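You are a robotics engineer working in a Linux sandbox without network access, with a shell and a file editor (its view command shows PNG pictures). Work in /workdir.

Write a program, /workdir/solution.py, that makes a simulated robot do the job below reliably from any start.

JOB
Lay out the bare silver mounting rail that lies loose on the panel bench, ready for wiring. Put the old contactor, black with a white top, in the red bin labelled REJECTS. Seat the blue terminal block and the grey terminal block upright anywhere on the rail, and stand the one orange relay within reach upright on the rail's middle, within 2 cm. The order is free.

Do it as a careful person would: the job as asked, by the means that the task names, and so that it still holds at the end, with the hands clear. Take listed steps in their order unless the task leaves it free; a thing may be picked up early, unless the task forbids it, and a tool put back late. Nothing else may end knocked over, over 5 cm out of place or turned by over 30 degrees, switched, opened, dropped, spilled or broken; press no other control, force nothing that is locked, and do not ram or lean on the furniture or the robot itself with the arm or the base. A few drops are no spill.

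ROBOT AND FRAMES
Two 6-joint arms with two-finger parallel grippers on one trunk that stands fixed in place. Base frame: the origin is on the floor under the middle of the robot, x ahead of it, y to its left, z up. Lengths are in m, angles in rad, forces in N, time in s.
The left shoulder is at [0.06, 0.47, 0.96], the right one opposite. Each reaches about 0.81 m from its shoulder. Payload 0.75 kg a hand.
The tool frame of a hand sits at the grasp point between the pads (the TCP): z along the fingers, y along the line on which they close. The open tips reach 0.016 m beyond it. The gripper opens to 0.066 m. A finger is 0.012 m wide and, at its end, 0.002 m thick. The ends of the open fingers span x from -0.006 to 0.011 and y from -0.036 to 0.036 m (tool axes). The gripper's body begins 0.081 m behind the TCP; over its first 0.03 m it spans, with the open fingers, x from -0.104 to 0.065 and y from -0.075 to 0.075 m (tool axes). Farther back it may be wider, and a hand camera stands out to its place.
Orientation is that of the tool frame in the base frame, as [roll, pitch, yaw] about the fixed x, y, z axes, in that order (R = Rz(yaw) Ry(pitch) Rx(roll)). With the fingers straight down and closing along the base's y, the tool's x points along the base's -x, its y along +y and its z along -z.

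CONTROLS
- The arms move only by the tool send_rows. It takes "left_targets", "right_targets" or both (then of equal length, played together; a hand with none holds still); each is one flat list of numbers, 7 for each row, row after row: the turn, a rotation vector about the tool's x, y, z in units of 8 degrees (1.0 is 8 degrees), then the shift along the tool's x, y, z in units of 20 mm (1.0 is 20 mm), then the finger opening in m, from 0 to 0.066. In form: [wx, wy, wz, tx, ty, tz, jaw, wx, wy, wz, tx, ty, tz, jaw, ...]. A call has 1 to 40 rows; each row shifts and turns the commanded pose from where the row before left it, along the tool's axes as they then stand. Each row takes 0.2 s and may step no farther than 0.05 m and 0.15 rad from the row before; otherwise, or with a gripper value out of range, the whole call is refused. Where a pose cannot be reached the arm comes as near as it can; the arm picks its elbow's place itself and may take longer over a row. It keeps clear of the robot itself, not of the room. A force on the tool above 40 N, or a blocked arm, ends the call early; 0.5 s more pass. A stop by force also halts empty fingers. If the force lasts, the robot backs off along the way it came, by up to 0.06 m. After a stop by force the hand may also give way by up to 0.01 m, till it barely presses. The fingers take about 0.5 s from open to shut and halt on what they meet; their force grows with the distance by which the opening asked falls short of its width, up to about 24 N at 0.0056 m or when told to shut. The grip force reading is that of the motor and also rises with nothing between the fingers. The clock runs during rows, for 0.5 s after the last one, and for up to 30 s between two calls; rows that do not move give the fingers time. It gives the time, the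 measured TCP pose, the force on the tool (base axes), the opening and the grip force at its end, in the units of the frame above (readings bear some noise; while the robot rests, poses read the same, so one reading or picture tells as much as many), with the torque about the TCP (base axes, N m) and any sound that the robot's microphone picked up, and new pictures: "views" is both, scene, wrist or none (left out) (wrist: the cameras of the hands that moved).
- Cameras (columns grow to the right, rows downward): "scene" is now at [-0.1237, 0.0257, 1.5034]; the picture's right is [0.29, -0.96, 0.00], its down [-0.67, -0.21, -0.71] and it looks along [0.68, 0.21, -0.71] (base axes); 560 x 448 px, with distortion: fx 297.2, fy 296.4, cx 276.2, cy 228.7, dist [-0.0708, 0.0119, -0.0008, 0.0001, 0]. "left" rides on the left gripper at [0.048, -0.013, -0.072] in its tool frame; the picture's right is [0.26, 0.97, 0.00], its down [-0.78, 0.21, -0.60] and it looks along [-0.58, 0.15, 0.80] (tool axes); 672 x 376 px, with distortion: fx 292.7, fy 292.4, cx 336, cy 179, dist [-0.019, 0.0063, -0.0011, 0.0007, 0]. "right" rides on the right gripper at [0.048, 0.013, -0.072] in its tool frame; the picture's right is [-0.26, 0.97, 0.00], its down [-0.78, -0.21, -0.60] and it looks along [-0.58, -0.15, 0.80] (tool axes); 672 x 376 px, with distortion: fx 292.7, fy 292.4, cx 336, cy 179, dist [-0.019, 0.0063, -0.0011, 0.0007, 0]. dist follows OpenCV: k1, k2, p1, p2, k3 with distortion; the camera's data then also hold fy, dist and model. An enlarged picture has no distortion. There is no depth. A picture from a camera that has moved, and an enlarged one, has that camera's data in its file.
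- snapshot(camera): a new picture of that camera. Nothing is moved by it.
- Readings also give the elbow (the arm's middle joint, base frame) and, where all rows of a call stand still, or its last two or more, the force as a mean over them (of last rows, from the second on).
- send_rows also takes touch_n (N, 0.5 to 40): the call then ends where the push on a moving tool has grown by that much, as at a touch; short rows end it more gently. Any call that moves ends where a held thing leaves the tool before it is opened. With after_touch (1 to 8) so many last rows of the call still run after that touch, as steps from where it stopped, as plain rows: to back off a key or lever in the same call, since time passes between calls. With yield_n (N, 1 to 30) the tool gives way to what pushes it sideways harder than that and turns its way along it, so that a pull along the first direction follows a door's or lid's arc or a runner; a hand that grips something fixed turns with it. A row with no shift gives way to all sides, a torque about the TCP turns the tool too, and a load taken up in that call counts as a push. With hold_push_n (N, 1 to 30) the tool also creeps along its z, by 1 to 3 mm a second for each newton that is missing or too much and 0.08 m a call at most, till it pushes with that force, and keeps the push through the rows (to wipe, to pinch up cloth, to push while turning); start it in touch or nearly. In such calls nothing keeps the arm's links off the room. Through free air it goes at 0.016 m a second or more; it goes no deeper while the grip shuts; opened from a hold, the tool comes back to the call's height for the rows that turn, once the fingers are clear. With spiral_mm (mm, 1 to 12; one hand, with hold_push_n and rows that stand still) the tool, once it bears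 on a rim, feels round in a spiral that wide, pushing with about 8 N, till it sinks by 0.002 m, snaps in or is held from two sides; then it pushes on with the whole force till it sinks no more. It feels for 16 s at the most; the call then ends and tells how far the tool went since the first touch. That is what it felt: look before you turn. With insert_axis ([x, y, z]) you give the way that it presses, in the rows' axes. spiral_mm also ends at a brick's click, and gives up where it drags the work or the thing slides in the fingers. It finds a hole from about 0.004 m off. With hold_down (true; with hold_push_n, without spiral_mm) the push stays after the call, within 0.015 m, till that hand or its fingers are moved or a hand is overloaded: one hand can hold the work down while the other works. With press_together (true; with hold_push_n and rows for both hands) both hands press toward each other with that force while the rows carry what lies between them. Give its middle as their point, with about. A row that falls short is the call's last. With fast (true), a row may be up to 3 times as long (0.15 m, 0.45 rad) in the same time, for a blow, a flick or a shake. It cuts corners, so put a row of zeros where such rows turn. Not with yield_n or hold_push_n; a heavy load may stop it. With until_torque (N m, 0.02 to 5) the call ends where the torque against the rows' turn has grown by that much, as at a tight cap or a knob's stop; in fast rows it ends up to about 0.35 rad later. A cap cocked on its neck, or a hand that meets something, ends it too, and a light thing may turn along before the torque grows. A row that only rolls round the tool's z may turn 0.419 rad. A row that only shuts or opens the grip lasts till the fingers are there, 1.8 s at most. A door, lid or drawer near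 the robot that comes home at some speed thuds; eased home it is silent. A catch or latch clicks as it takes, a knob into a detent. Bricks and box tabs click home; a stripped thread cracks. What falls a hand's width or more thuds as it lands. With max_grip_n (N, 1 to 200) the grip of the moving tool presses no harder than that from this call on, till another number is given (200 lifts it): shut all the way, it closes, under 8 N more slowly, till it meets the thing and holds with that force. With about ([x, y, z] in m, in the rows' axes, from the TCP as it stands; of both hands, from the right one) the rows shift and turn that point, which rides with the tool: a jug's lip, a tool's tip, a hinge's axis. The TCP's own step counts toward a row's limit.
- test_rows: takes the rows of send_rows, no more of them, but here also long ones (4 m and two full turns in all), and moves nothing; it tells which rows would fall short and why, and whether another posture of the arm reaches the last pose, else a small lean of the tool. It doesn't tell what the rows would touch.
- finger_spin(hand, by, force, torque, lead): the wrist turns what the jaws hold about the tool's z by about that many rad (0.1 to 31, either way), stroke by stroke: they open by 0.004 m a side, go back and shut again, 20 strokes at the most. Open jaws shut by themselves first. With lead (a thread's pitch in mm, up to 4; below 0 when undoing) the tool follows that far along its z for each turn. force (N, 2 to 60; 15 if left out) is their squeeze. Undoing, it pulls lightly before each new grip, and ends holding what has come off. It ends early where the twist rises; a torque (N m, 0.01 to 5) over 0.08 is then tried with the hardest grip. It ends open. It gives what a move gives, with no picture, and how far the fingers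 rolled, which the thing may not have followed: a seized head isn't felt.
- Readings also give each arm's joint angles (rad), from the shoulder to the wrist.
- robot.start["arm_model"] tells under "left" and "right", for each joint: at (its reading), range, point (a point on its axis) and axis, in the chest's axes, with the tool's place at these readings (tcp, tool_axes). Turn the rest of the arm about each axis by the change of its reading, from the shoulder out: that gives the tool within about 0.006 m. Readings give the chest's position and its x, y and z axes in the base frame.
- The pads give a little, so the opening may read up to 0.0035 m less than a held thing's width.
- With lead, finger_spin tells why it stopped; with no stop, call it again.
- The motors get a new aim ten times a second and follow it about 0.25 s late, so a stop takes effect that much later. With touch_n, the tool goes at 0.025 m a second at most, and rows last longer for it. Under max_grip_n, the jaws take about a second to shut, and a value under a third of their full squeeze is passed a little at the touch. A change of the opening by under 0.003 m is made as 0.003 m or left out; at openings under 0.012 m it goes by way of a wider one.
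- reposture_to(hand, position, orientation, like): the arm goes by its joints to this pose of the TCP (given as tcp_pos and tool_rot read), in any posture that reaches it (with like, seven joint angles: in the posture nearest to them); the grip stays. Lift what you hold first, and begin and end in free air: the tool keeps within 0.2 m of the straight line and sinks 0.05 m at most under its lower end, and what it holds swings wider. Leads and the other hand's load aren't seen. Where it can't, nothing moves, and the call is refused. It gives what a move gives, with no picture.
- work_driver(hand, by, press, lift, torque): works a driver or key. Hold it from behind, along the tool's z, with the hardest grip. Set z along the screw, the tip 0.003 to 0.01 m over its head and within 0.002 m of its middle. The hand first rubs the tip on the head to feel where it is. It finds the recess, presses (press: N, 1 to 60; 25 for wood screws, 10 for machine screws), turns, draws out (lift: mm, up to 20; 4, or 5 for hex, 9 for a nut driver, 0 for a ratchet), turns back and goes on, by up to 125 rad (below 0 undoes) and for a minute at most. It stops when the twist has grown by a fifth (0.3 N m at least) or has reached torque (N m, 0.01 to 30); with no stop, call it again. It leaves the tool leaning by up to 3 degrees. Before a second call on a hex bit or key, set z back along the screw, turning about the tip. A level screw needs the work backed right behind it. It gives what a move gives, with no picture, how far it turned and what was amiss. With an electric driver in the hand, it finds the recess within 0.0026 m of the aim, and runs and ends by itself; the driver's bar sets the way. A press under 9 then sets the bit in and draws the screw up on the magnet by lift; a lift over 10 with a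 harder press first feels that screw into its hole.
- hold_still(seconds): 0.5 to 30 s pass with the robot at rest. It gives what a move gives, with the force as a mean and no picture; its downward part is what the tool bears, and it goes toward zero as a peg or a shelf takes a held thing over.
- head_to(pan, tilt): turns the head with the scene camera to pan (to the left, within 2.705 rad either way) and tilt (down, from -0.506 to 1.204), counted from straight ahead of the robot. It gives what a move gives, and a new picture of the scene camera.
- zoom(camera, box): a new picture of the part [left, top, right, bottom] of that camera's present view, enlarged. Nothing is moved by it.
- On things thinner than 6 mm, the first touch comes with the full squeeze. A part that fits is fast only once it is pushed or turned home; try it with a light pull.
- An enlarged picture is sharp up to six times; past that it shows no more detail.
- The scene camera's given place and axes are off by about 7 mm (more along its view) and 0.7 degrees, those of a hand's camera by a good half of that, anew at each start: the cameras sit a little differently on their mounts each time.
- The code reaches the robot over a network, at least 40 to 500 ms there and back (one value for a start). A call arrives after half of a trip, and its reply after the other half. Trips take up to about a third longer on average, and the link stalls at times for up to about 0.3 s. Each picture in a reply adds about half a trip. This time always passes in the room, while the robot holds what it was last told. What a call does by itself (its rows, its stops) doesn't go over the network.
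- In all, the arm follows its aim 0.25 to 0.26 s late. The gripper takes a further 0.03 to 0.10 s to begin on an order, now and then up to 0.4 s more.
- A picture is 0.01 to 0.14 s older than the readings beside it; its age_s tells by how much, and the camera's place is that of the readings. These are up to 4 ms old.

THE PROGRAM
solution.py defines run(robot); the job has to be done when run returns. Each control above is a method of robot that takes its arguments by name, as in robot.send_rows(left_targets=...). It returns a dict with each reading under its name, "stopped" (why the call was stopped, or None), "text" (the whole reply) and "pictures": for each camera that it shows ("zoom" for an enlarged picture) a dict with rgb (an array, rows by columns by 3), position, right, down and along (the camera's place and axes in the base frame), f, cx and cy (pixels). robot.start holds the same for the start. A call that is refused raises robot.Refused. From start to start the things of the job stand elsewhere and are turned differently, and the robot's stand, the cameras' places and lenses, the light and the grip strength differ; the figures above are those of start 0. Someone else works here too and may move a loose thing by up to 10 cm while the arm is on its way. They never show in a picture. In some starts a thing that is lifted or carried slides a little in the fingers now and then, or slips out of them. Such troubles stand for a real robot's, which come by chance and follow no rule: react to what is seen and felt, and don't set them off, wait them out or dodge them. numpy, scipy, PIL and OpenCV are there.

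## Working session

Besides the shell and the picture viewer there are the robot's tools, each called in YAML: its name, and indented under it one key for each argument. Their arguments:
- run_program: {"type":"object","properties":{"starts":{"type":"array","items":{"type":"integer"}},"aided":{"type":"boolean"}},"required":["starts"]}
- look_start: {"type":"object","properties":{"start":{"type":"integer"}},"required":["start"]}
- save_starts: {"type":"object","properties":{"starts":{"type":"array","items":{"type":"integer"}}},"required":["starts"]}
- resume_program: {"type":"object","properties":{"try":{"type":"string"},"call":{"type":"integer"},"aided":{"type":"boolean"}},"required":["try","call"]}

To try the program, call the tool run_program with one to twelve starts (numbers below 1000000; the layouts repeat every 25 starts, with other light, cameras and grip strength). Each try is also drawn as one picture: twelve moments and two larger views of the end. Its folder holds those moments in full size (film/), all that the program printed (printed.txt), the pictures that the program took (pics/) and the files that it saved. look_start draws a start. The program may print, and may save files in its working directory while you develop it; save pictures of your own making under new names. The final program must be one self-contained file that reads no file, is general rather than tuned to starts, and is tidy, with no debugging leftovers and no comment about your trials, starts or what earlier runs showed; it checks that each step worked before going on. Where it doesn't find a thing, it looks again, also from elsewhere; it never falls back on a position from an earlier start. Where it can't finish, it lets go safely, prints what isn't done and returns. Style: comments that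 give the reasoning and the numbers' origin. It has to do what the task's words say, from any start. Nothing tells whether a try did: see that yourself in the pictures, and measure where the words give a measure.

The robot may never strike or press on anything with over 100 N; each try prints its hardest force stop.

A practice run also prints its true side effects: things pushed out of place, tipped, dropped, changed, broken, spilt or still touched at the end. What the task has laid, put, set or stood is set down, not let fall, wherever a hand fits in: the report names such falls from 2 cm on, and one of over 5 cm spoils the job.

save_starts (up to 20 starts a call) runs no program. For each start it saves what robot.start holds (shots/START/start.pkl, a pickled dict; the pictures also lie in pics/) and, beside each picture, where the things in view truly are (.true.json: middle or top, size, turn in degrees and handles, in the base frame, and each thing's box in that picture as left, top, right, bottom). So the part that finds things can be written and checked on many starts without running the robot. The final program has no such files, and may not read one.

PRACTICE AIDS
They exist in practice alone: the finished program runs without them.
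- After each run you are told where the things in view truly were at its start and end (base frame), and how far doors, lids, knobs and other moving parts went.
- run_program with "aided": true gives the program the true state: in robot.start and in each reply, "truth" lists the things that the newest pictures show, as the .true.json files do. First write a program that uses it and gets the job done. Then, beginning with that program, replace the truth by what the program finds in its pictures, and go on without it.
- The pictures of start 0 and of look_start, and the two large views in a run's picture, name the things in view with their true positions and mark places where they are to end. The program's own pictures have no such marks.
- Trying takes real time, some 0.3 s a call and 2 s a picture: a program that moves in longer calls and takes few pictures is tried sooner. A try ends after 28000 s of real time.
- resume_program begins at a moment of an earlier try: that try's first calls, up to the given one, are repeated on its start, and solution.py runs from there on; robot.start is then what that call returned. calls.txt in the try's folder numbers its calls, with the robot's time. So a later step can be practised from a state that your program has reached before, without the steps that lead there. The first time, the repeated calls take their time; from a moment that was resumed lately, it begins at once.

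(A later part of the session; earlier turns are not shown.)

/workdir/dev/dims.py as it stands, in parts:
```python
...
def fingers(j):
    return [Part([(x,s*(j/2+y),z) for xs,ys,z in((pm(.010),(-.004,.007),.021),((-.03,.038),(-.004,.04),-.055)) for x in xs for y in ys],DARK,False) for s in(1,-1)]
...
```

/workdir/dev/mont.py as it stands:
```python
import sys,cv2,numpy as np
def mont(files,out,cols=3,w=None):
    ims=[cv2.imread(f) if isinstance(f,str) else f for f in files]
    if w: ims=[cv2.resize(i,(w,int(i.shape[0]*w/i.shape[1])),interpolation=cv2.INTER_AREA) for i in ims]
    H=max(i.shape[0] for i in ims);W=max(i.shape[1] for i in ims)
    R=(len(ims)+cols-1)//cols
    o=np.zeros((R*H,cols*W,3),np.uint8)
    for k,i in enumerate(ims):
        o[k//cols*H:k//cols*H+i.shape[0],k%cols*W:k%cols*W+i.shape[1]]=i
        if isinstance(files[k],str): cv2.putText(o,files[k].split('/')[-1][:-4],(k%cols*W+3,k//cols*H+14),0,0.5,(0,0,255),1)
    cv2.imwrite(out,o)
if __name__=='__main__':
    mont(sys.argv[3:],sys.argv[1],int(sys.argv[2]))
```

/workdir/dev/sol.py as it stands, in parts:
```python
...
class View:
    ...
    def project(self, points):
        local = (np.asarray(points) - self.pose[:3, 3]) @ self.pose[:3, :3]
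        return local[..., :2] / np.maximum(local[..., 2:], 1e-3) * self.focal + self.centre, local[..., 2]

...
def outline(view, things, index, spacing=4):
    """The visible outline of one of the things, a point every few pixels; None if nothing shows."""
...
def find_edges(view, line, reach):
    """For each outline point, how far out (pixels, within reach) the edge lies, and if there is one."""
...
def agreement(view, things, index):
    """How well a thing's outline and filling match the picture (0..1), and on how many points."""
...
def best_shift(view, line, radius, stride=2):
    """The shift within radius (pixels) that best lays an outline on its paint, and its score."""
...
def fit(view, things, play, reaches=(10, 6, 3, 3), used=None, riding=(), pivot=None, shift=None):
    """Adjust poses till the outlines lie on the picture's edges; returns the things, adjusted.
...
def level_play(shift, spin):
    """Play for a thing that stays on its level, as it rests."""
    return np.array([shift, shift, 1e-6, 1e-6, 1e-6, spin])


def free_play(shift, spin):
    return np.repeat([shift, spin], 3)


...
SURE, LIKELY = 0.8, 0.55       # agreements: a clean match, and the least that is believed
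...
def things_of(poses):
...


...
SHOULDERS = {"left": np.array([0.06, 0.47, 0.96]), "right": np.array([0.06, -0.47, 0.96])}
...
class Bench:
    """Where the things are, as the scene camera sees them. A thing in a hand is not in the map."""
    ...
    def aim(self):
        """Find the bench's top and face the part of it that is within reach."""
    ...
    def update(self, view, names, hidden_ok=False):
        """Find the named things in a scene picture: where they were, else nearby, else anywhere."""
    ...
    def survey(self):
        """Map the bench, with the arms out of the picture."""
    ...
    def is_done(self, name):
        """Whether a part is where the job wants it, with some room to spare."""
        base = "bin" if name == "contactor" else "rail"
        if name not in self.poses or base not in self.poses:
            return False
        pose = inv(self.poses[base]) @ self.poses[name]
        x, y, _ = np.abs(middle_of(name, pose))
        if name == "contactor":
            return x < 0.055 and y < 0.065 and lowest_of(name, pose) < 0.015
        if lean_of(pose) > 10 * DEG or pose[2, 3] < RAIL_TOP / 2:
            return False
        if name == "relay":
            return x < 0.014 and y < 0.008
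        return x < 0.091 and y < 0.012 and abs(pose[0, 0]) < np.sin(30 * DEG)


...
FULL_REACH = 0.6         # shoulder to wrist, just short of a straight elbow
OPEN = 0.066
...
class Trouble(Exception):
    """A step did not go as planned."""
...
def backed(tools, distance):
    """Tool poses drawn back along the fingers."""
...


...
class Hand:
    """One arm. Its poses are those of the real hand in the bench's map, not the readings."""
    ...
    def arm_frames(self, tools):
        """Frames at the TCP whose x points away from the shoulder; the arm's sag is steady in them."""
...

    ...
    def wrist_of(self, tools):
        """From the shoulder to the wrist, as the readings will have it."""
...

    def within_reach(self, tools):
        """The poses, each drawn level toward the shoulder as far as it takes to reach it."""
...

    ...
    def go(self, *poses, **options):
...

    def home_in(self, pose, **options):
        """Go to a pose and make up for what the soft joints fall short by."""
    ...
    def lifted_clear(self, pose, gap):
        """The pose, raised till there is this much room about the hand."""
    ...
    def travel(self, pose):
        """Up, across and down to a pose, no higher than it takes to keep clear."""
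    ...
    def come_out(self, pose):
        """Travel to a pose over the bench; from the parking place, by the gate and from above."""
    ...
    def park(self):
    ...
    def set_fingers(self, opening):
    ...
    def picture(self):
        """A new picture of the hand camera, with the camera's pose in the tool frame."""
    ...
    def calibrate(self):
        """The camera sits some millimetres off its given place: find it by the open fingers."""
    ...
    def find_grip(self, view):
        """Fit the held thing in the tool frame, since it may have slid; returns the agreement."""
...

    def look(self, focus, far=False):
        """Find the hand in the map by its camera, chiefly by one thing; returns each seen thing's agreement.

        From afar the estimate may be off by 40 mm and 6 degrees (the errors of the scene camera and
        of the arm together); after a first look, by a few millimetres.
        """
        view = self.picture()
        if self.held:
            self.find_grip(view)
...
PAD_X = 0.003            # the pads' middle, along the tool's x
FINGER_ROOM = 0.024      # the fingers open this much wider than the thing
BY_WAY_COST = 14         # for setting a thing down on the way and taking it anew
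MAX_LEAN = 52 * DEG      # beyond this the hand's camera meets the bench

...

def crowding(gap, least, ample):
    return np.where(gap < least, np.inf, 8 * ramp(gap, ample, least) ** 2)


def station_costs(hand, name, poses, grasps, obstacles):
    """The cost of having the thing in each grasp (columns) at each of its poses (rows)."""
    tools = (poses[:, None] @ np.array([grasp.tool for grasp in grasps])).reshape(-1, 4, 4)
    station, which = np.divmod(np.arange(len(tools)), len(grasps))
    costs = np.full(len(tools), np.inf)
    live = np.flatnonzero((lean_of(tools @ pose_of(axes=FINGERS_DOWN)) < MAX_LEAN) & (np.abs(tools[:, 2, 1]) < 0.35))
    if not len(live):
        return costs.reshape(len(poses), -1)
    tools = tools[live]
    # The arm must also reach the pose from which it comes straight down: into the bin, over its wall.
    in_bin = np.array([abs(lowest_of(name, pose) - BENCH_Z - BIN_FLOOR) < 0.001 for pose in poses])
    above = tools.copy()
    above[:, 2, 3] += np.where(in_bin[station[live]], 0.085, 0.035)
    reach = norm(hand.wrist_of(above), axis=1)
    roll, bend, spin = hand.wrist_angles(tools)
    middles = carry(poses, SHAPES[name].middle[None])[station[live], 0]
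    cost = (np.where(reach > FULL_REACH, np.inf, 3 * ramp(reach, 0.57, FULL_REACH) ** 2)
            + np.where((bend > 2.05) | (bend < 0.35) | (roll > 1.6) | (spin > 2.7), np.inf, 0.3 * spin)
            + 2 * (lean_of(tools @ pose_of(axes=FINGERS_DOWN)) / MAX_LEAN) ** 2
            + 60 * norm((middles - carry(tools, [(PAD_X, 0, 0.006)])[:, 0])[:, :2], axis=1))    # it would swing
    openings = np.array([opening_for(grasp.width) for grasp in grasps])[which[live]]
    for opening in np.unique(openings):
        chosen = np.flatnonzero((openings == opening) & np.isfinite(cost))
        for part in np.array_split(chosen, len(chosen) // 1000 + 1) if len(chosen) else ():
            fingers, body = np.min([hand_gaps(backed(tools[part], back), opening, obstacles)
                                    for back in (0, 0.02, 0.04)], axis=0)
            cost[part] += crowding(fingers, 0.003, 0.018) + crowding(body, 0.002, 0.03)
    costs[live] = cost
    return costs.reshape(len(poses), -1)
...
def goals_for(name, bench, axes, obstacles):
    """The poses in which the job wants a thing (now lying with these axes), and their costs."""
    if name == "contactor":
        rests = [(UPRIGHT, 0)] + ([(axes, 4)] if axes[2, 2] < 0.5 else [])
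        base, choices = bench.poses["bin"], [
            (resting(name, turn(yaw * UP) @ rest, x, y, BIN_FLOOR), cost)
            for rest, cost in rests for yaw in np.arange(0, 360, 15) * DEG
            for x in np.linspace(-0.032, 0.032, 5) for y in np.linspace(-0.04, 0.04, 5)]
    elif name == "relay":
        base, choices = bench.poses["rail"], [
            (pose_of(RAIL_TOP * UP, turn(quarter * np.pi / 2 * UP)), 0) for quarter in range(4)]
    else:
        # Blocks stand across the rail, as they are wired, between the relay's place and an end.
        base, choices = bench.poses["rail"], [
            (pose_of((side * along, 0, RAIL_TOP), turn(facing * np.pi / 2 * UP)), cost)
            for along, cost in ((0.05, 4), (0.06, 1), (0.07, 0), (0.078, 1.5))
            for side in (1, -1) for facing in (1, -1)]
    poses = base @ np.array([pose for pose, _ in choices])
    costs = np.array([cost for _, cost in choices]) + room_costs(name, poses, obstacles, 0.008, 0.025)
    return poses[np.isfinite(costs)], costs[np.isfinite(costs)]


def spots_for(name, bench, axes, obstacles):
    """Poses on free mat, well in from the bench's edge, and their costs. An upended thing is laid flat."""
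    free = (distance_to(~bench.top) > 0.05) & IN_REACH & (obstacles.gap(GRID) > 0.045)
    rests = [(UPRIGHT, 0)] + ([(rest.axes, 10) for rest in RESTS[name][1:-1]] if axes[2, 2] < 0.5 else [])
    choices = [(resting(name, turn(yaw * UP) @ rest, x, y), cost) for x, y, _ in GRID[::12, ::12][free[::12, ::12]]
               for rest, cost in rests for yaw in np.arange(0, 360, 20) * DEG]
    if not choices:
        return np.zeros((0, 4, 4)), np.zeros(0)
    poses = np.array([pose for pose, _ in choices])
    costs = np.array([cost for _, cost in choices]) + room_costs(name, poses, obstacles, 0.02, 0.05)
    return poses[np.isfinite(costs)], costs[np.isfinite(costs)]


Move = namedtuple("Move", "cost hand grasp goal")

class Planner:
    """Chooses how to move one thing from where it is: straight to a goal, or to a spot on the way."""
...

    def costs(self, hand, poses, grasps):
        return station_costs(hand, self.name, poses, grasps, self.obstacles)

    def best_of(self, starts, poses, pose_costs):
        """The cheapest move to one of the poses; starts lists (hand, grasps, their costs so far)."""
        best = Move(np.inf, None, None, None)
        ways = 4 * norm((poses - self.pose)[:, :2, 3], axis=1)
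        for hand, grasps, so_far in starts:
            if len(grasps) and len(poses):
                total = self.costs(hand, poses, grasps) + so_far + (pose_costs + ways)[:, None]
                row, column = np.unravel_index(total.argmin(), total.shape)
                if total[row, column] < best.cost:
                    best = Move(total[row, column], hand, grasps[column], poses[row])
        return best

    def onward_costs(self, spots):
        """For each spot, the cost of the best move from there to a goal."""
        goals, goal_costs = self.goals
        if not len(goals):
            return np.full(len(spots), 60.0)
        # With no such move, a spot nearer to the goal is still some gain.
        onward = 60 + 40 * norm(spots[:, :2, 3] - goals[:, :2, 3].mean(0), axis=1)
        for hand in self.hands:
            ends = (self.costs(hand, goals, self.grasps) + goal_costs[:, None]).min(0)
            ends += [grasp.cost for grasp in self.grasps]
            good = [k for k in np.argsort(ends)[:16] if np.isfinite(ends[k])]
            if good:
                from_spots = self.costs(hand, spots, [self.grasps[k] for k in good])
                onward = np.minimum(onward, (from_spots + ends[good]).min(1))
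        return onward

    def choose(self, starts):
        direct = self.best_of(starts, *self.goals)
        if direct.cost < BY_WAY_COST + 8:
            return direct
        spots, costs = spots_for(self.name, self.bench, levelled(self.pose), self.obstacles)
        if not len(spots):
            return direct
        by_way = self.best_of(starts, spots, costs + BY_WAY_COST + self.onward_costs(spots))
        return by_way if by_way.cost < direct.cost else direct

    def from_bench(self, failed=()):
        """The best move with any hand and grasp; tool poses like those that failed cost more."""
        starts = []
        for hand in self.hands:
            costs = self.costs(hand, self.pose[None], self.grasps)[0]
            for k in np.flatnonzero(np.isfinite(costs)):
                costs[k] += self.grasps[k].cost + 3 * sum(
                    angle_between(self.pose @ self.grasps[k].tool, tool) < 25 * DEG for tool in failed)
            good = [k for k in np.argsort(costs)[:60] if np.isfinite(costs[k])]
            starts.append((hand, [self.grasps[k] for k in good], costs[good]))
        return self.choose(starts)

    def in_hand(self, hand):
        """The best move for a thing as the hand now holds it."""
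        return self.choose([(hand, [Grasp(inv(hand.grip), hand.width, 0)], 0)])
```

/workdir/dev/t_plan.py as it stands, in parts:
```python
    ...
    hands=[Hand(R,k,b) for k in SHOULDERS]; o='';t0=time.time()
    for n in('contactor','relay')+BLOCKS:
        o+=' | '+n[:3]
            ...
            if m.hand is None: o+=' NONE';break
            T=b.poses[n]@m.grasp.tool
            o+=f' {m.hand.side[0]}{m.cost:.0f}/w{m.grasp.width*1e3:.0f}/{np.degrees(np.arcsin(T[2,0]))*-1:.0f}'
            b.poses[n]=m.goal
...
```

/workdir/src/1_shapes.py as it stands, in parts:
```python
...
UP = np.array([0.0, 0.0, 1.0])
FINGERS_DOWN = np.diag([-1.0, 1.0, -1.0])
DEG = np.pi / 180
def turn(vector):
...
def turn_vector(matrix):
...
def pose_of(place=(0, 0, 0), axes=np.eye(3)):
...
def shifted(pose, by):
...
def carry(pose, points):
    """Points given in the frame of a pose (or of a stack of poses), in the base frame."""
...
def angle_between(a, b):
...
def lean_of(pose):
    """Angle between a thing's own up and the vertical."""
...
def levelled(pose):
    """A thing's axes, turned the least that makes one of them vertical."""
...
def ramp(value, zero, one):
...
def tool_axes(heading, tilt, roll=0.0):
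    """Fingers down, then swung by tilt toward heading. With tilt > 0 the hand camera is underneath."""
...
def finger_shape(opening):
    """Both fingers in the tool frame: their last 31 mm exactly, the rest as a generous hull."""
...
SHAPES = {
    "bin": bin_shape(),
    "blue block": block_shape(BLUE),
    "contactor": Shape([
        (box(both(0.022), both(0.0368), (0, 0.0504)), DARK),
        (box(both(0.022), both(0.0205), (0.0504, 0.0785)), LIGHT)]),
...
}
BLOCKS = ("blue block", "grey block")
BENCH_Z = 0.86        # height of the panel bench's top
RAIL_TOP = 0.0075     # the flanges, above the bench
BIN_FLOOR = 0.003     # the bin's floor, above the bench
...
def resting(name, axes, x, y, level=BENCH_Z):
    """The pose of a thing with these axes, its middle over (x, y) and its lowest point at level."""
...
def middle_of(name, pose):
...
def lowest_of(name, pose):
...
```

```bash
cd /workdir && python3 - <<'E'
p='src/4_hand.py'; s=open(p).read()
a=s.index('    def look(self, focus')
s=s[:a]+'''    def look(self, focus=None, far=False, strict=False):
        """Find the hand in the map by its camera, chiefly by the focus (else by what shows best).

        From afar the estimate may be off by 40 mm and 6 degrees (the errors of the scene camera and
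        of the arm together); after a first look, by a few millimetres. It is trouble if the focus is
        not where the map has it, or, when strict, any other thing near it.
        """
        view = self.picture()
        if self.held:
            self.find_grip(view)
        names, guess = list(self.bench.poses), self.pose
        first = things_of(self.bench.poses) + [(finger_shape(round(self.width, 4)), guess)]
        if self.held:
            first.append((SHAPES[self.held], guess @ self.grip))
        riding, pivot = range(len(names), len(first)), guess[:3, 3]
        view.pose = guess @ self.mount
        lines = [outline(view, first, k) for k in range(len(names))]
        chief = names.index(focus) if focus else np.argmax([len(line.points) if line else 0 for line in lines])
        shifts = [None]
        if lines[chief]:
            depth = np.median(view.project(carry(first[chief][1], lines[chief].points))[1])
            radius = int(view.focal[0] * (0.045 if far else 0.015) / depth)
            shifts.insert(0 if far else 1, best_shift(view, lines[chief], radius, 2 + radius // 40)[0])
        camera_play = {"camera": free_play(0.012, 0.04) if far else free_play(0.004, 0.012)}
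        play = {**camera_play, **{k: level_play(0.002, 0.03) for k in range(len(names))}}
        fits = []
        for shift in shifts:
            view.pose, things = guess @ self.mount, first
            if shift is not None:
                things = fit(view, things, camera_play, (12,), [chief], riding, pivot, shift)
            things = fit(view, things, play, (20, 12, 8, 5, 3, 3)[0 if far else 1:], None, riding, pivot)
            matches = {name: agreement(view, things, k) for k, name in enumerate(names)}
            scores = {name: score for name, (score, count) in matches.items() if count >= 25}
            fits.append((scores.get(names[chief], 0) + np.mean([*scores.values()] or [0]), scores, things, view.pose))
            if fits[-1][0] > 2 * SURE:
                break
        _, scores, things, view.pose = max(fits, key=lambda found: found[0])
        if scores.get(names[chief], 0) < LIKELY:
            if focus:
                raise Trouble(f"the {focus} is not where it was")
            return
        for name, score in scores.items():
            if strict and score < 0.3 and norm(self.bench.poses[name][:3, 3] - pivot) < 0.25:
                raise Trouble(f"the {name} is not where it was")
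        frame = self.arm_frames(self.reading)
        self.error = inv(frame) @ view.pose @ inv(self.mount) @ inv(self.reading) @ frame
        self.bench.poses.update({name: things[names.index(name)][1] for name in scores if scores[name] > LIKELY})
'''
open(p,'w').write(s)

p='src/5_plan.py'; s=open(p).read()
a=s.index('MAX_LEAN ='); b=s.index('def crowding')
s=s[:a]+'''MAX_LEAN = 66 * DEG      # of the fingers, from straight down; the camera's clearance often allows less

# tool: its pose in the thing's frame. skew: how far the closing fingers are to turn the thing first.
Grasp = namedtuple("Grasp", "tool width cost skew", defaults=(0, 0))

# Where a part can be gripped: the axis along which the fingers close, the point between them, the
# width there, and a cost. A block's ends leave only 5 mm of room a side; its top and shoulders
# give a little more reach. The contactor hangs best from high up, unless it lies on its side.
BLOCK_GRIPS = [(1, (0, 0, 0.025), 0.016, 0), (0, (0, 0, 0.016), 0.056, 5), (1, (0, 0, 0.034), 0.016, 2),
               (1, (0.015, 0, 0.029), 0.016, 4), (1, (-0.015, 0, 0.029), 0.016, 4)]
GRIPS = {
    "blue block": BLOCK_GRIPS, "grey block": BLOCK_GRIPS,
    "relay": [(axis, (0, 0, height), 0.035, cost) for axis in (0, 1) for height, cost in ((0.03, 0), (0.04, 2))],
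    "contactor": [(0, (0, 0, 0.058), 0.044, 0), (1, (0, 0, 0.066), 0.041, 1), (0, (0, 0, 0.038), 0.044, 1)],
}


@lru_cache(maxsize=None)
def grasps_for(name):
    """Each grip from all round its axis, and with the pads' middle or (costlier) their very tips."""
    grasps = []
    for axis, point, width, cost in GRIPS[name]:
        # Only something thin turns readily between closing fingers.
        skews = (0, 15, -15, 30, -30) if width < 0.02 and point[0] == 0 else (0,)
        for heading in np.array([0, np.pi]) + (np.pi / 2 if axis == 0 else 0):
            for tilt in np.arange(-180, 180, 7.5) * DEG:
                for depth, extra in ((0.006, 0), (0.010, 2), (0.014, 8)):
                    tool = pose_of(point, tool_axes(heading, tilt)) @ pose_of((-PAD_X, 0, -depth))
                    grasps += [Grasp(tool, width, cost + extra + abs(skew) / 4, skew * DEG) for skew in skews]
    return grasps


def tool_at(pose, grasp):
    """The tool's pose for taking a thing that stands at pose."""
    return pose_of(pose[:3, 3], turn(grasp.skew * UP) @ pose[:3, :3]) @ grasp.tool


def opening_for(grasp):
    return min(grasp.width + FINGER_ROOM + 0.03 * abs(grasp.skew), OPEN)


'''+s[b:]
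s=s.replace('''def station_costs(hand, name, poses, grasps, obstacles):
    """The cost of having the thing in each grasp (columns) at each of its poses (rows)."""
    tools = (poses[:, None] @ np.array([grasp.tool for grasp in grasps])).reshape(-1, 4, 4)
''','''def station_costs(hand, name, poses, grasps, obstacles, taking=False):
    """The cost of having the thing in each grasp (columns) at each of its poses (rows)."""
    if taking:
        tools = np.array([tool_at(pose, grasp) for pose in poses for grasp in grasps])
    else:
        tools = (poses[:, None] @ np.array([grasp.tool for grasp in grasps])).reshape(-1, 4, 4)
''')
s=s.replace('''    # The arm must also reach the pose from which it comes straight down: into the bin, over its wall.
    in_bin = np.array([abs(lowest_of(name, pose) - BENCH_Z - BIN_FLOOR) < 0.001 for pose in poses])
    above = tools.copy()
    above[:, 2, 3] += np.where(in_bin[station[live]], 0.085, 0.035)
    reach = norm(hand.wrist_of(above), axis=1)
''','''    # The arm must also reach the pose from which it comes down: into the bin, from over its wall.
    levels = carry(poses, SHAPES[name].corners)[..., 2].min(1)
    above = backed(tools, 0.015)
    above[:, 2, 3] += np.where(np.abs(levels - BENCH_Z - BIN_FLOOR) < 0.001, 0.075, 0.02)[station[live]]
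    reach = np.maximum(norm(hand.wrist_of(tools), axis=1), norm(hand.wrist_of(above), axis=1))
''')
s=s.replace("+ 2 * (lean_of(tools @ pose_of(axes=FINGERS_DOWN)) / MAX_LEAN) ** 2","+ 3 * (lean_of(tools @ pose_of(axes=FINGERS_DOWN)) / MAX_LEAN) ** 2")
s=s.replace("3 * ramp(reach, 0.57, FULL_REACH) ** 2","6 * ramp(reach, 0.565, FULL_REACH) ** 2")
s=s.replace("opening_for(grasp.width) for","opening_for(grasp) for")
s=s.replace('''    def costs(self, hand, poses, grasps):
        return station_costs(hand, self.name, poses, grasps, self.obstacles)
''','''    def costs(self, hand, poses, grasps, taking=False):
        return station_costs(hand, self.name, poses, grasps, self.obstacles, taking)
''')
s=s.replace('''        for hand in self.hands:
            ends = (self.costs(hand, goals, self.grasps) + goal_costs[:, None]).min(0)
            ends += [grasp.cost for grasp in self.grasps]
            good = [k for k in np.argsort(ends)[:16] if np.isfinite(ends[k])]
            if good:
                from_spots = self.costs(hand, spots, [self.grasps[k] for k in good])
''','''        plain = [grasp for grasp in self.grasps if grasp.cost <= 5 and not grasp.skew]
        for hand in self.hands:
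            ends = (self.costs(hand, goals, plain) + goal_costs[:, None]).min(0) + [grasp.cost for grasp in plain]
            good = [k for k in np.argsort(ends)[:12] if np.isfinite(ends[k])]
            if good:
                from_spots = self.costs(hand, spots, [plain[k] for k in good])
''')
s=s.replace("costs = self.costs(hand, self.pose[None], self.grasps)[0]","costs = self.costs(hand, self.pose[None], self.grasps, taking=True)[0]")
s=s.replace("angle_between(self.pose @ self.grasps[k].tool, tool)","angle_between(tool_at(self.pose, self.grasps[k]), tool)")
s=s.replace("Grasp(inv(hand.grip), hand.width, 0)","Grasp(inv(hand.grip), hand.width)")
s=s.replace('Move = namedtuple("Move", "cost hand grasp goal")','Move = namedtuple("Move", "cost hand grasp goal base")     # base: the bin or rail, None for a spot')
s=s.replace('''    def best_of(self, starts, poses, pose_costs):''','''    def best_of(self, starts, poses, pose_costs, base=None):''')
s=s.replace("Move(np.inf, None, None, None)","Move(np.inf, None, None, None, None)").replace("grasps[column], poses[row])","grasps[column], poses[row], base)")
s=s.replace("direct = self.best_of(starts, *self.goals)","direct = self.best_of(starts, *self.goals, BASES[self.name])")
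s=s.replace('''        base, choices = bench.poses["bin"], [''','''        choices = [''').replace('''        base, choices = bench.poses["rail"], [
            (pose_of(RAIL_TOP''','''        choices = [(pose_of(RAIL_TOP''').replace('''        base, choices = bench.poses["rail"], [''','''        choices = [''')
s=s.replace("poses = base @ np.array","poses = bench.poses[BASES[name]] @ np.array")
open(p,'w').write(s)
p='src/1_shapes.py'; s=open(p).read()
s=s.replace('''BLOCKS = ("blue block", "grey block")\n''','''BASES = {"contactor": "bin", "relay": "rail", "grey block": "rail", "blue block": "rail"}    # where each goes\n''')
open(p,'w').write(s)
p='src/3_bench.py'; s=open(p).read()
s=s.replace('''        base = "bin" if name == "contactor" else "rail"
        if name not in self.poses or base not in self.poses:
            return False
        pose = inv(self.poses[base]) @ self.poses[name]''','''        if name not in self.poses or BASES[name] not in self.poses:
            return False
        pose = inv(self.poses[BASES[name]]) @ self.poses[name]''')
open(p,'w').write(s)
E
cat > src/6_job.py <<'E'


# ---------------------------------------------------------------- the job

MOST_MOVES = 24          # four things take four to seven; the rest is for mishaps
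HOVER = 0.012            # the last look before setting down is from this high


class Job:
    def __init__(self, robot):
        self.bench = Bench(robot)
        self.hands = [Hand(robot, side, self.bench) for side in SHOULDERS]
        self.failed = {name: [] for name in BASES}       # the tool poses of takes that went wrong

    def planner(self, name, pose):
        return Planner(name, pose, self.bench, self.hands)

    def take(self, name, hand, grasp):
        """Close in on a thing in three steps, looking after each; grip it and lift it clear."""
        def target():
            tool = tool_at(self.bench.poses[name], grasp)
            if norm(hand.within_reach(tool) - tool) > 0.004:
                raise Trouble(f"the {name} is farther than it seemed")
            return tool

        hand.opening = opening_for(grasp)
        # Drawn back and toward the camera's side, the hand has the thing in the picture's middle.
        hand.come_out(hand.lifted_clear(target() @ pose_of((0.025, 0, -0.09)), 0.04))
        hand.look(name, far=True, strict=not self.failed[name])
        hand.travel(backed(target(), 0.045))
        hand.look(name)
        hand.home_in(backed(target(), 0.03))
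        hand.look(name)
        for _ in range(3):
            hand.home_in(target(), step=0.008)
            hand.look(name)
            if norm((hand.pose - target())[:3, 3]) < 0.0025:
                break
        hand.set_fingers(0)
        # The pads give, so the opening reads up to 3.5 mm less than the width.
        if not -0.005 < hand.width - grasp.width < 0.003:
            hand.set_fingers(opening_for(grasp))
            raise Trouble(f"the fingers did not close squarely on the {name}")
        hand.held, hand.grip = name, inv(grasp.tool)
        del self.bench.poses[name]
        hand.go(shifted(backed(hand.pose, 0.01), 0.02 * UP), step=0.008)
        hand.find_grip(hand.picture())

    def set_down(self, hand, move):
        """Bring the held thing over its goal, line it up by sight, lower it till it bears, let go."""
        anchor = self.bench.poses[move.base] if move.base else np.eye(4)
        relative = inv(anchor) @ move.goal

        def goal():
            return self.bench.poses[move.base] @ relative if move.base else move.goal

        def target(height):
            return shifted(goal() @ inv(hand.grip), height * UP)

        far = target(0.05) if move.base == "bin" else backed(target(0), 0.05)
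        hand.travel(hand.lifted_clear(far, 0.025))
        hand.look(move.base, far=True)
        hand.travel(target(2 * HOVER))
        hand.look(move.base)
        for _ in range(3):
            hand.home_in(target(HOVER), step=0.008)
            hand.look(move.base)
            if norm((hand.pose - target(HOVER))[:3, 3]) < 0.002:
                break
        hand.go(target(-0.005), step=0.003, touch_n=5)
        hand.look(move.base)
        self.let_go(hand)

    def let_go(self, hand):
        name, hand.held = hand.held, None
        self.bench.poses[name] = resting(name, levelled(hand.pose @ hand.grip), *middle_of(name, hand.pose @ hand.grip)[:2])
        hand.set_fingers(min(hand.width + FINGER_ROOM, OPEN))
        hand.go(shifted(backed(hand.pose, 0.035), 0.02 * UP), step=0.01)

    def move(self, name, move):
        hand, origin = move.hand, self.bench.poses[name]
        self.take(name, hand, move.grasp)
        self.set_down(hand, self.planner(name, origin).in_hand(hand))

    def next_move(self):
        for name in BASES:
            if name in self.bench.poses and BASES[name] in self.bench.poses and not self.bench.is_done(name):
                move = self.planner(name, self.bench.poses[name]).from_bench(self.failed[name])
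                if move.hand:
                    return name, move
        return None, None

    def do(self):
        for hand in self.hands:
            hand.park()
            hand.calibrate()
        self.bench.aim()
        for _ in range(MOST_MOVES):
            self.bench.survey()
            name, move = self.next_move()
            if not name:
                break
            try:
                self.move(name, move)
            except Trouble as trouble:
                print(trouble)
                self.failed[name].append(move.hand.pose)
                if move.hand.held:
                    return
            move.hand.park()


def run(robot):
    Job(robot).do()
E
cat > dev/hook.py <<'E'


# ================= DEV HOOKS =================
import time as _t, pickle as _pk, traceback as _tb
np.set_printoptions(precision=1, suppress=True, linewidth=200)
_LOG = open("dev.txt", "w"); _N = [0]; _LAST = {}
def _p(*a): print(*a, file=_LOG, flush=True)
def _draw(view, things, tag):
    im = np.clip(view.rgb[:, :, ::-1], 0, 255).astype(np.uint8).copy()
    for k in range(len(things)):
        o = outline(view, things, k)
        if o is None: continue
        t, ok = find_edges(view, o, 3)
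        for uv, g, tt in zip(o.pixels, ok, t):
            cv2.circle(im, tuple(int(v) for v in uv.round()), 1, (0, 255, 255) if g and abs(tt) < 1.5 else (255, 0, 255), -1)
    _N[0] += 1; cv2.imwrite(f"v{_N[0]:03d}_{tag}.jpg", im); return _N[0]
def _wrap(cls, name):
    def deco(f):
        old = getattr(cls, name)
        setattr(cls, name, lambda self, *a, **k: f(old, self, *a, **k))
    return deco
def _yaw(T): return np.degrees(np.arctan2(T[1, 0], T[0, 0]))
@_wrap(Hand, "picture")
def _(old, self):
    _LAST["view"] = old(self); return _LAST["view"]
@_wrap(Hand, "look")
def _(old, self, focus=None, **k):
    p0, g0, ok = self.pose, self.grip, False
    try:
        r = old(self, focus, **k); ok = True; return r
    finally:
        v = _LAST["view"]; T = v.pose @ inv(self.mount)
        th = things_of(self.bench.poses) + [(finger_shape(round(self.width, 4)), T)] + ([(SHAPES[self.held], T @ self.grip)] if self.held else [])
        n = _draw(v, th, "look"); names = list(self.bench.poses) + ["fing", "held"]
        sc = " ".join(f"{names[i][:4]}{s:.2f}/{c}" for i in range(len(th)) for s, c in [agreement(v, th, i)] if c >= 15)
        _p(f"  look{n} {focus} {'far' if k.get('far') else ''} {'' if ok else 'FAIL'} dp", (T - p0)[:3, 3] * 1e3, "dr", np.degrees(turn_vector(T @ inv(p0))), sc,
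           *(("dgrip", (self.grip - g0)[:3, 3] * 1e3, np.degrees(turn_vector(self.grip @ inv(g0))), f"low {(lowest_of(self.held, T @ self.grip) - BENCH_Z) * 1e3:.1f} lean {np.degrees(lean_of(T @ self.grip)):.1f}") if self.held else ()))
@_wrap(Hand, "calibrate")
def _(old, self):
    m = self.mount; old(self); _p("calib", self.side, (self.mount - m)[:3, 3] * 1e3)
@_wrap(Hand, "follow")
def _(old, self, path, *a, **k):
    r = old(self, path, *a, **k)
    _p(f"    go {norm((path[-1] - path[0])[:3, 3]) * 1e3:.0f}mm miss", (self.pose - path[-1])[:3, 3] * 1e3, f"{np.degrees(angle_between(self.pose, path[-1])):.1f}deg F", r[self.side + "_force"], r["stopped"] or "", f"t={r['t']:.0f}",
       "SHORT" if "short" in r["text"] else "")
    return r
@_wrap(Hand, "set_fingers")
def _(old, self, o, *a, **k):
    old(self, o, *a, **k); _p(f"  fingers {o * 1e3:.0f} -> {self.width * 1e3:.1f}")
@_wrap(Bench, "overview")
def _(old, self):
    _LAST["ov"] = old(self); return _LAST["ov"]
@_wrap(Bench, "survey")
def _(old, self):
    t = _t.time(); sc = old(self); n = _draw(_LAST["ov"], things_of(self.poses), "survey")
    _p(f"survey{n}", " | ".join(f"{k[:4]} {sc[k]:.2f} {T[0,3]*1e3:.0f},{T[1,3]*1e3:.0f},{(lowest_of(k,T)-BENCH_Z)*1e3:.0f} y{_yaw(T):.0f} l{np.degrees(lean_of(T)):.0f}{' DONE' if k in BASES and self.is_done(k) else ''}" for k, T in self.poses.items()), "MISSING" if len(self.poses) < 6 else "", f"{_t.time() - t:.0f}s")
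    _pk.dump((self.poses, self.top, self.clutter), open(f"map{n:03d}.pkl", "wb")); return sc
@_wrap(Job, "move")
def _(old, self, name, m):
    T = tool_at(self.bench.poses[name], m.grasp)
    _p(f"MOVE {name} {m.hand.side} cost {m.cost:.1f} w{m.grasp.width * 1e3:.0f} gc{m.grasp.cost:.0f} skew {np.degrees(m.grasp.skew):.0f} tilt {-np.degrees(np.arcsin(T[2, 0])):.0f} reach {norm(m.hand.wrist_of(T)):.3f} -> {m.base}", m.goal[:2, 3] * 1e3)
    try: return old(self, name, m)
    except Trouble as e: _p("TROUBLE", e); raise
@_wrap(Job, "set_down")
def _(old, self, hand, m):
    _p(f" SET cost {m.cost:.1f} {m.base}", m.goal[:2, 3] * 1e3 if m.hand else None)
    try: return old(self, hand, m)
    except Trouble as e: _p(" TROUBLE(set)", e); raise
_run = run
def run(robot):
    try: _run(robot)
    except Exception: _p(_tb.format_exc()); raise
E
cat > dev/build.sh <<'E'
#!/bin/bash
# build.sh [final]
cd /workdir; cat src/[0-9]_*.py > dev/sol.py
if [ "$1" = final ]; then cp dev/sol.py solution.py; else cat dev/sol.py dev/hook.py $1 > solution.py; fi
python3 -m py_compile solution.py; rm -rf __pycache__
E
bash dev/build.sh; cd dev; sed -i "s/for n in('contactor','relay')+BLOCKS:/for n in('contactor','grey block','relay','blue block'):/; s/T=b.poses\[n\]@m.grasp.tool/T=tool_at(b.poses[n],m.grasp)/; s/\/w{m.grasp.width\*1e3:.0f}/\/w{m.grasp.width*1e3:.0f}g{m.grasp.cost:.0f}s{m.grasp.skew\/DEG:.0f}/" t_plan.py; OMP_NUM_THREADS=1 python3 t_plan.py 0 7 11 12 15 16 20
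```

```text
0  | con l5/w44g0s0/30 | gre r16/w16g6s15/-30 | rel r2/w35g0s0/22 | blu r3/w16g0s0/30 1s
7  | con l10/w41g1s0/53 | gre l12/w16g4s15/38 | rel r4/w35g0s0/37 | blu l2/w16g0s0/15 1s
11  | con l4/w44g0s0/30 | gre r16/w16g4s15/45 | rel r9/w35g2s0/15 | blu l12/w16g4s0/-7 1s
12  | con l1/w44g0s0/-0 | gre l1/w16g0s0/-0 | rel l1/w35g0s0/7 | blu l1/w16g0s0/-8 1s
15  | con r24/w41g1s0/-45 l6/w41g1s0/45 | gre l33/w56g13s0/30 | rel r2/w35g0s0/22 | blu l20/w16g0s0/30 r3/w16g0s0/30 4s
16  | con l4/w44g0s0/38 | gre r48/w16g12s30/60 l3/w16g0s0/22 | rel r82/w35g0s0/38 r82/w35g0s0/38 r82/w35g0s0/38 | blu l80/w16g0s0/7 l80/w16g0s0/7 l80/w16g0s0/7 10s
20  | con r20/w44g0s0/30 l4/w41g1s0/38 | gre r31/w16g10s30/52 | rel r3/w35g0s0/22 | blu l7/w16g2s0/30 3s
```

run_program:
  starts: [12,23]

```text
start 12: the program ran to its end; ended at 45 s after 24 calls; force stops 0; side effects: new contactor was dropped, not set down; contactor was let fall 10 cm into its place; picture: runs/007_start12/film.png
truly, at the start (base frame, m): contactor middle [0.52, 0.302, 0.9], turned 3.0 degrees; rejects bin top [0.347, 0.533, 0.863], turned -108.0 degrees; terminal block middle [0.317, 0.191, 0.882], turned -169.0 degrees; mounting rail middle [0.39, 0.272, 0.864], turned -90.0 degrees; terminal block middle [0.548, 0.414, 0.882], turned -40.0 degrees; relay middle [0.609, 0.322, 0.887], turned -102.0 degrees; picking bin middle [0.348, 0.532, 0.895], turned -108.0 degrees; cable gland middle [0.63, 0.572, 0.878], turned -90.0 degrees
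truly, at the end (base frame, m): contactor middle [0.467, 0.286, 0.882], turned 52.0 degrees; rejects bin top [0.347, 0.533, 0.863], turned -108.0 degrees; terminal block middle [0.317, 0.191, 0.882], turned -169.0 degrees; mounting rail middle [0.39, 0.272, 0.864], turned -90.0 degrees; terminal block middle [0.548, 0.414, 0.882], turned -40.0 degrees; relay middle [0.609, 0.322, 0.887], turned -102.0 degrees; picking bin middle [0.348, 0.532, 0.895], turned -108.0 degrees; cable gland middle [0.63, 0.572, 0.878], turned -90.0 degrees; top panel bench drawer middle [0.577, 0.341, 0.69], slid to 0.0 (shut 0.0, open 0.54); rail breaker middle [0.85, 0.39, 0.915], turned -90.0 degrees; marker printer print button middle [0.741, 0.592, 0.918], slid to -0.0 (shut 0.0, open 0.004); marker printer power switch middle [0.734, 0.668, 0.91], turned to -0.0 degrees (shut 0.0, open 50.0)
truly, parts that move: top panel bench drawer slides from 0 (shut) to 540 (open) mm: 0 at the start, 0 to 0 on the way, 0 at the end; marker printer print button slides from 0 (shut) to 4 (open) mm: -0 at the start, -0 to -0 on the way, -0 at the end; marker printer power switch turns from 0 (shut) to 50 (open) degrees: -0 at the start, -0 to -0 on the way, -0 at the end; second panel bench drawer slides from 0 (shut) to 540 (open) mm: 0 at the start, 0 to 0 on the way, 0 at the end
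the contactor slipped out

start 23: the program ran to its end; ended at 68 s after 30 calls; force stops 0; side effects: none; picture: runs/007_start23/film.png
truly, at the start (base frame, m): contactor middle [0.385, -0.021, 0.9], turned 104.0 degrees; rejects bin top [0.616, 0.115, 0.863], turned 47.0 degrees; terminal block middle [0.248, -0.016, 0.882], turned -65.0 degrees; mounting rail middle [0.462, 0.03, 0.864], turned -37.0 degrees; terminal block middle [0.411, -0.111, 0.882], turned -79.0 degrees; relay middle [0.555, -0.177, 0.887], turned -84.0 degrees; picking bin middle [0.615, 0.116, 0.895], turned 47.0 degrees
truly, at the end (base frame, m): contactor middle [0.379, -0.014, 0.9], turned 103.0 degrees; rejects bin top [0.616, 0.115, 0.863], turned 47.0 degrees; terminal block middle [0.248, -0.016, 0.882], turned -65.0 degrees; mounting rail middle [0.462, 0.03, 0.864], turned -37.0 degrees; terminal block middle [0.411, -0.111, 0.882], turned -79.0 degrees; relay middle [0.555, -0.177, 0.887], turned -84.0 degrees; picking bin middle [0.615, 0.116, 0.895], turned 47.0 degrees; cable gland middle [0.754, 0.005, 0.878], turned -135.0 degrees; top panel bench drawer middle [0.649, -0.025, 0.69], slid to 0.0 (shut 0.0, open 0.54)
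truly, parts that move: top panel bench drawer slides from 0 (shut) to 540 (open) mm: 0 at the start, 0 to 0 on the way, 0 at the end
the contactor is not where it was
the contactor slipped out
```

```bash
cd /workdir; cat runs/007_start12/dev.txt; echo; cat runs/007_start23/dev.txt; tail -4 runs/007_start12/calls.txt | cut -c1-400; ls runs/007_start12
```

```text
    go 344mm miss [-1.8 -1.3 -1.6] 1.0deg F [-2.6, -10.2, -6.8]  t=4 
calib left [ 3.  -4.3 -2.9]
    go 317mm miss [ 0.2  1.8 -1.5] 0.8deg F [-4.6, 12.4, -10.7]  t=8 
calib right [-4.2 -0.3  6.4]
survey1 bin 0.97 364,538,0 y-108 l0 | blue 1.00 329,193,0 y12 l0 | cont 0.90 536,303,0 y-179 l0 | rela 0.87 624,320,-0 y59 l0 | rail 1.00 404,273,0 y89 l0 | grey 0.94 568,416,0 y137 l0  5s
MOVE contactor left cost 1.5 w44 gc0 skew 0 tilt 0 reach 0.532 -> bin [364.2 537.7]
    go 571mm miss [  5.    4.2 -22.7] 3.1deg F [25.2, -7.2, 3.9]  t=23 
  look2 contactor far  dp [18.9 -1.1 -2.7] dr [ 3.9 -0.9 -4.2] cont0.92/113 rela0.60/81 rail1.00/44 fing1.00/106
    go 40mm miss [-0.   1.6  1.7] 0.7deg F [21.9, -7.2, 2.2]  t=26 
  look3 contactor   dp [-2.2  3.3 -0.3] dr [-0.3 -0.  -0.7] cont0.95/137 rela0.95/116 rail0.99/53 fing1.00/106
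    go 17mm miss [ 0.   0.1 14.7] 1.5deg F [2.3, 0.3, 2.3]  t=28 
    go 15mm miss [ 0.4 -1.   3. ] 0.6deg F [-8.4, 2.5, -0.2]  t=29 
    go 3mm miss [ 0.2 -1.3  0.7] 0.4deg F [-2.7, 0.7, 1.8]  t=30 
  look4 contactor   dp [-0.7  0.3 -0.2] dr [-0.1  0.  -0.1] cont0.96/149 rela0.94/130 rail1.00/54 fing1.00/106
    go 30mm miss [1.2 0.7 1.2] 0.4deg F [2.2, -1.4, 6.2]  t=33 
    go 2mm miss [-0.7  0.9 -1.9] 0.4deg F [4.8, -1.2, 4.4]  t=34 
    go 2mm miss [-1.4 -0.5 -2.4] 0.5deg F [-13.1, 5.0, -1.4]  t=36 
    go 3mm miss [-1.1  0.1 -2.3] 0.4deg F [-10.1, 4.2, -0.4]  t=37 
  look5 contactor   dp [-0.4 -0.5  0.4] dr [-0.3 -0.4 -0.1] cont0.91/207 rela0.88/151 rail0.83/29 fing1.00/82
  fingers 0 -> 44.8
    go 30mm miss [ -1.7   0.6 -12.7] 1.6deg F [-8.4, 2.4, -9.4]  t=41 
 SET cost 1.2 bin [364.2 537.7]
 TROUBLE(set) the contactor slipped out
TROUBLE the contactor slipped out

    go 706mm miss [-0.2  2.1 -9.8] 1.7deg F [-4.1, -13.9, -13.0]  t=6 
calib left [-1.2 -0.4  5.4]
    go 657mm miss [-0.9 -0.3 -9.5] 1.9deg F [-5.0, 12.9, -12.1]  t=12 
calib right [ 2.5  3.1 -2.2]
survey1 bin 1.00 627,115,0 y47 l0 | blue 0.96 257,-16,0 y115 l0 | cont 0.98 393,-21,0 y105 l0 | rela 0.92 563,-178,0 y5 l0 | rail 0.99 472,30,0 y143 l0 | grey 0.90 420,-111,-0 y101 l0  6s
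MOVE contactor left cost 5.0 w41 gc1 skew 0 tilt 37 reach 0.497 -> bin [612.1 129.1]
    go 754mm miss [ 2.2  2.7 -1.2] 1.2deg F [2.1, -2.3, 5.7]  t=27 
  look2 contactor far  dp [10.9  2.5 -1.2] dr [-1.3  1.6  2. ] bin0.89/147 cont0.84/153 rela0.89/47 rail1.00/128 fing0.89/124
    go 53mm miss [-1.7  4.9 -9. ] 1.1deg F [-10.0, 14.8, -1.7]  t=30 
  look3 contactor   dp [0.9 0.2 0.7] dr [ 0.1  0.1 -0.1] bin0.90/41 cont0.70/193 rela0.87/52 rail0.99/232 fing0.87/124
    go 15mm miss [1.  0.3 0.4] 0.2deg F [-10.1, 14.8, -0.5]  t=32 
  look4 contactor   dp [ 0.2 -1.4 -0.1] dr [ 0.3 -0.1 -0. ] cont0.61/209 rela0.83/41 rail0.99/144 fing0.89/124
    go 30mm miss [0.6 0.5 0.3] 0.3deg F [-11.4, 14.4, 0.3]  t=35 
  look5 contactor  FAIL dp [-0.4  0.1  0.8] dr [0.1 0.1 0. ] cont0.28/259 rela0.41/17 rail0.98/128 fing0.89/111
TROUBLE the contactor is not where it was
    go 839mm miss [ -1.1  -2.7 -14.4] 1.9deg F [-5.3, -13.2, -11.9]  t=43 
survey6 bin 1.00 627,115,0 y47 l0 | blue 0.96 257,-16,0 y115 l0 | cont 0.97 393,-21,-0 y105 l0 | rela 0.92 563,-178,-0 y5 l0 | rail 0.99 472,30,0 y143 l0 | grey 0.90 420,-111,-0 y101 l0  1s
MOVE contactor left cost 5.6 w41 gc1 skew 0 tilt -38 reach 0.486 -> bin [612.1 129.1]
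    go 779mm miss [ 6.   5.4 -3.5] 1.3deg F [4.0, -3.7, 8.3]  t=51 
  look7 contactor far  dp [-1.8  0.5 -4.7] dr [-0.2  0.3  0.2] bin1.00/38 cont0.90/174 rail0.99/171 grey0.75/20 fing0.97/124
    go 45mm miss [1.3 0.  1.3] 0.2deg F [3.6, -2.2, 7.3]  t=54 
  look8 contactor   dp [-0.6  0.3 -0.3] dr [ 0.  -0.2 -0.3] blue1.00/15 cont0.88/229 rail0.98/127 grey0.00/16 fing1.00/124
    go 16mm miss [-2.1  3.2 -5.1] 0.9deg F [-10.5, 13.7, -1.3]  t=56 
    go 6mm miss [-0.3 -1.3 -0.7] 0.2deg F [-10.5, 14.9, -1.4]  t=57 
  look9 contactor   dp [ 0.2 -0.2  0.7] dr [-0.1 -0.1  0.1] cont0.77/254 rail1.00/127 grey0.00/21 fing0.97/124
    go 30mm miss [-0.3  0.5 -0.3] 0.2deg F [-10.4, 15.7, -0.4]  t=60 
  look10 contactor   dp [ 0.3 -0.9 -0.6] dr [ 0.4 -0.6  0.1] cont0.84/231 rail0.97/98 grey0.18/25 fing0.92/124
  fingers 0 -> 41.5
    go 29mm miss [ -2.8  -0.2 -26.6] 2.3deg F [-0.8, -0.3, -10.5]  t=64 
 SET cost 3.0 bin [611.  127.9]
 TROUBLE(set) the contactor slipped out
TROUBLE the contactor slipped out
21 39.4 s send_rows
22 41.2 s send_rows
23 42.0 s send_rows
24 44.9 s send_rows
calls.txt
dev.txt
film
film.png
map001.pkl
pics
printed.txt
solution.py
v001_survey.jpg
v002_look.jpg
v003_look.jpg
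v004_look.jpg
v005_look.jpg
```

```bash
cd /workdir && a=runs/007_start12; b=runs/007_start23; ls $a/pics $b/pics | tr '\n' ' '; python3 dev/mont.py dev/a.png 3 $a/v002* $a/v005* $(ls $a/pics/*left.png | tail -1) $b/v003* $b/v005* $b/v007* $b/v010* $(ls $b/pics/*left.png | tail -1)
```

```text
runs/007_start12/pics: 000_left.json 000_left.png 000_right.json 000_right.png 000_scene.json 000_scene.png 002_left.json 002_left.png 005_right.json 005_right.png 006_scene.json 006_scene.png 007_scene.json 007_scene.png 008_zoom.json 008_zoom.png 011_left.json 011_left.png 013_left.json 013_left.png 018_left.json 018_left.png 024_left.json 024_left.png 028_left.json 028_left.png  runs/007_start23/pics: 000_left.json 000_left.png 000_right.json 000_right.png 000_scene.json 000_scene.png 003_left.json 003_left.png 006_right.json 006_right.png 007_scene.json 007_scene.png 008_scene.json 008_scene.png 009_zoom.json 009_zoom.png 012_left.json 012_left.png 014_left.json 014_left.png 016_left.json 016_left.png 019_left.json 019_left.png 022_zoom.json 022_zoom.png 025_left.json 025_left.png 027_left.json 027_left.png 031_left.json 031_left.png 033_left.json 033_left.png 037_left.json 037_left.png 
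```

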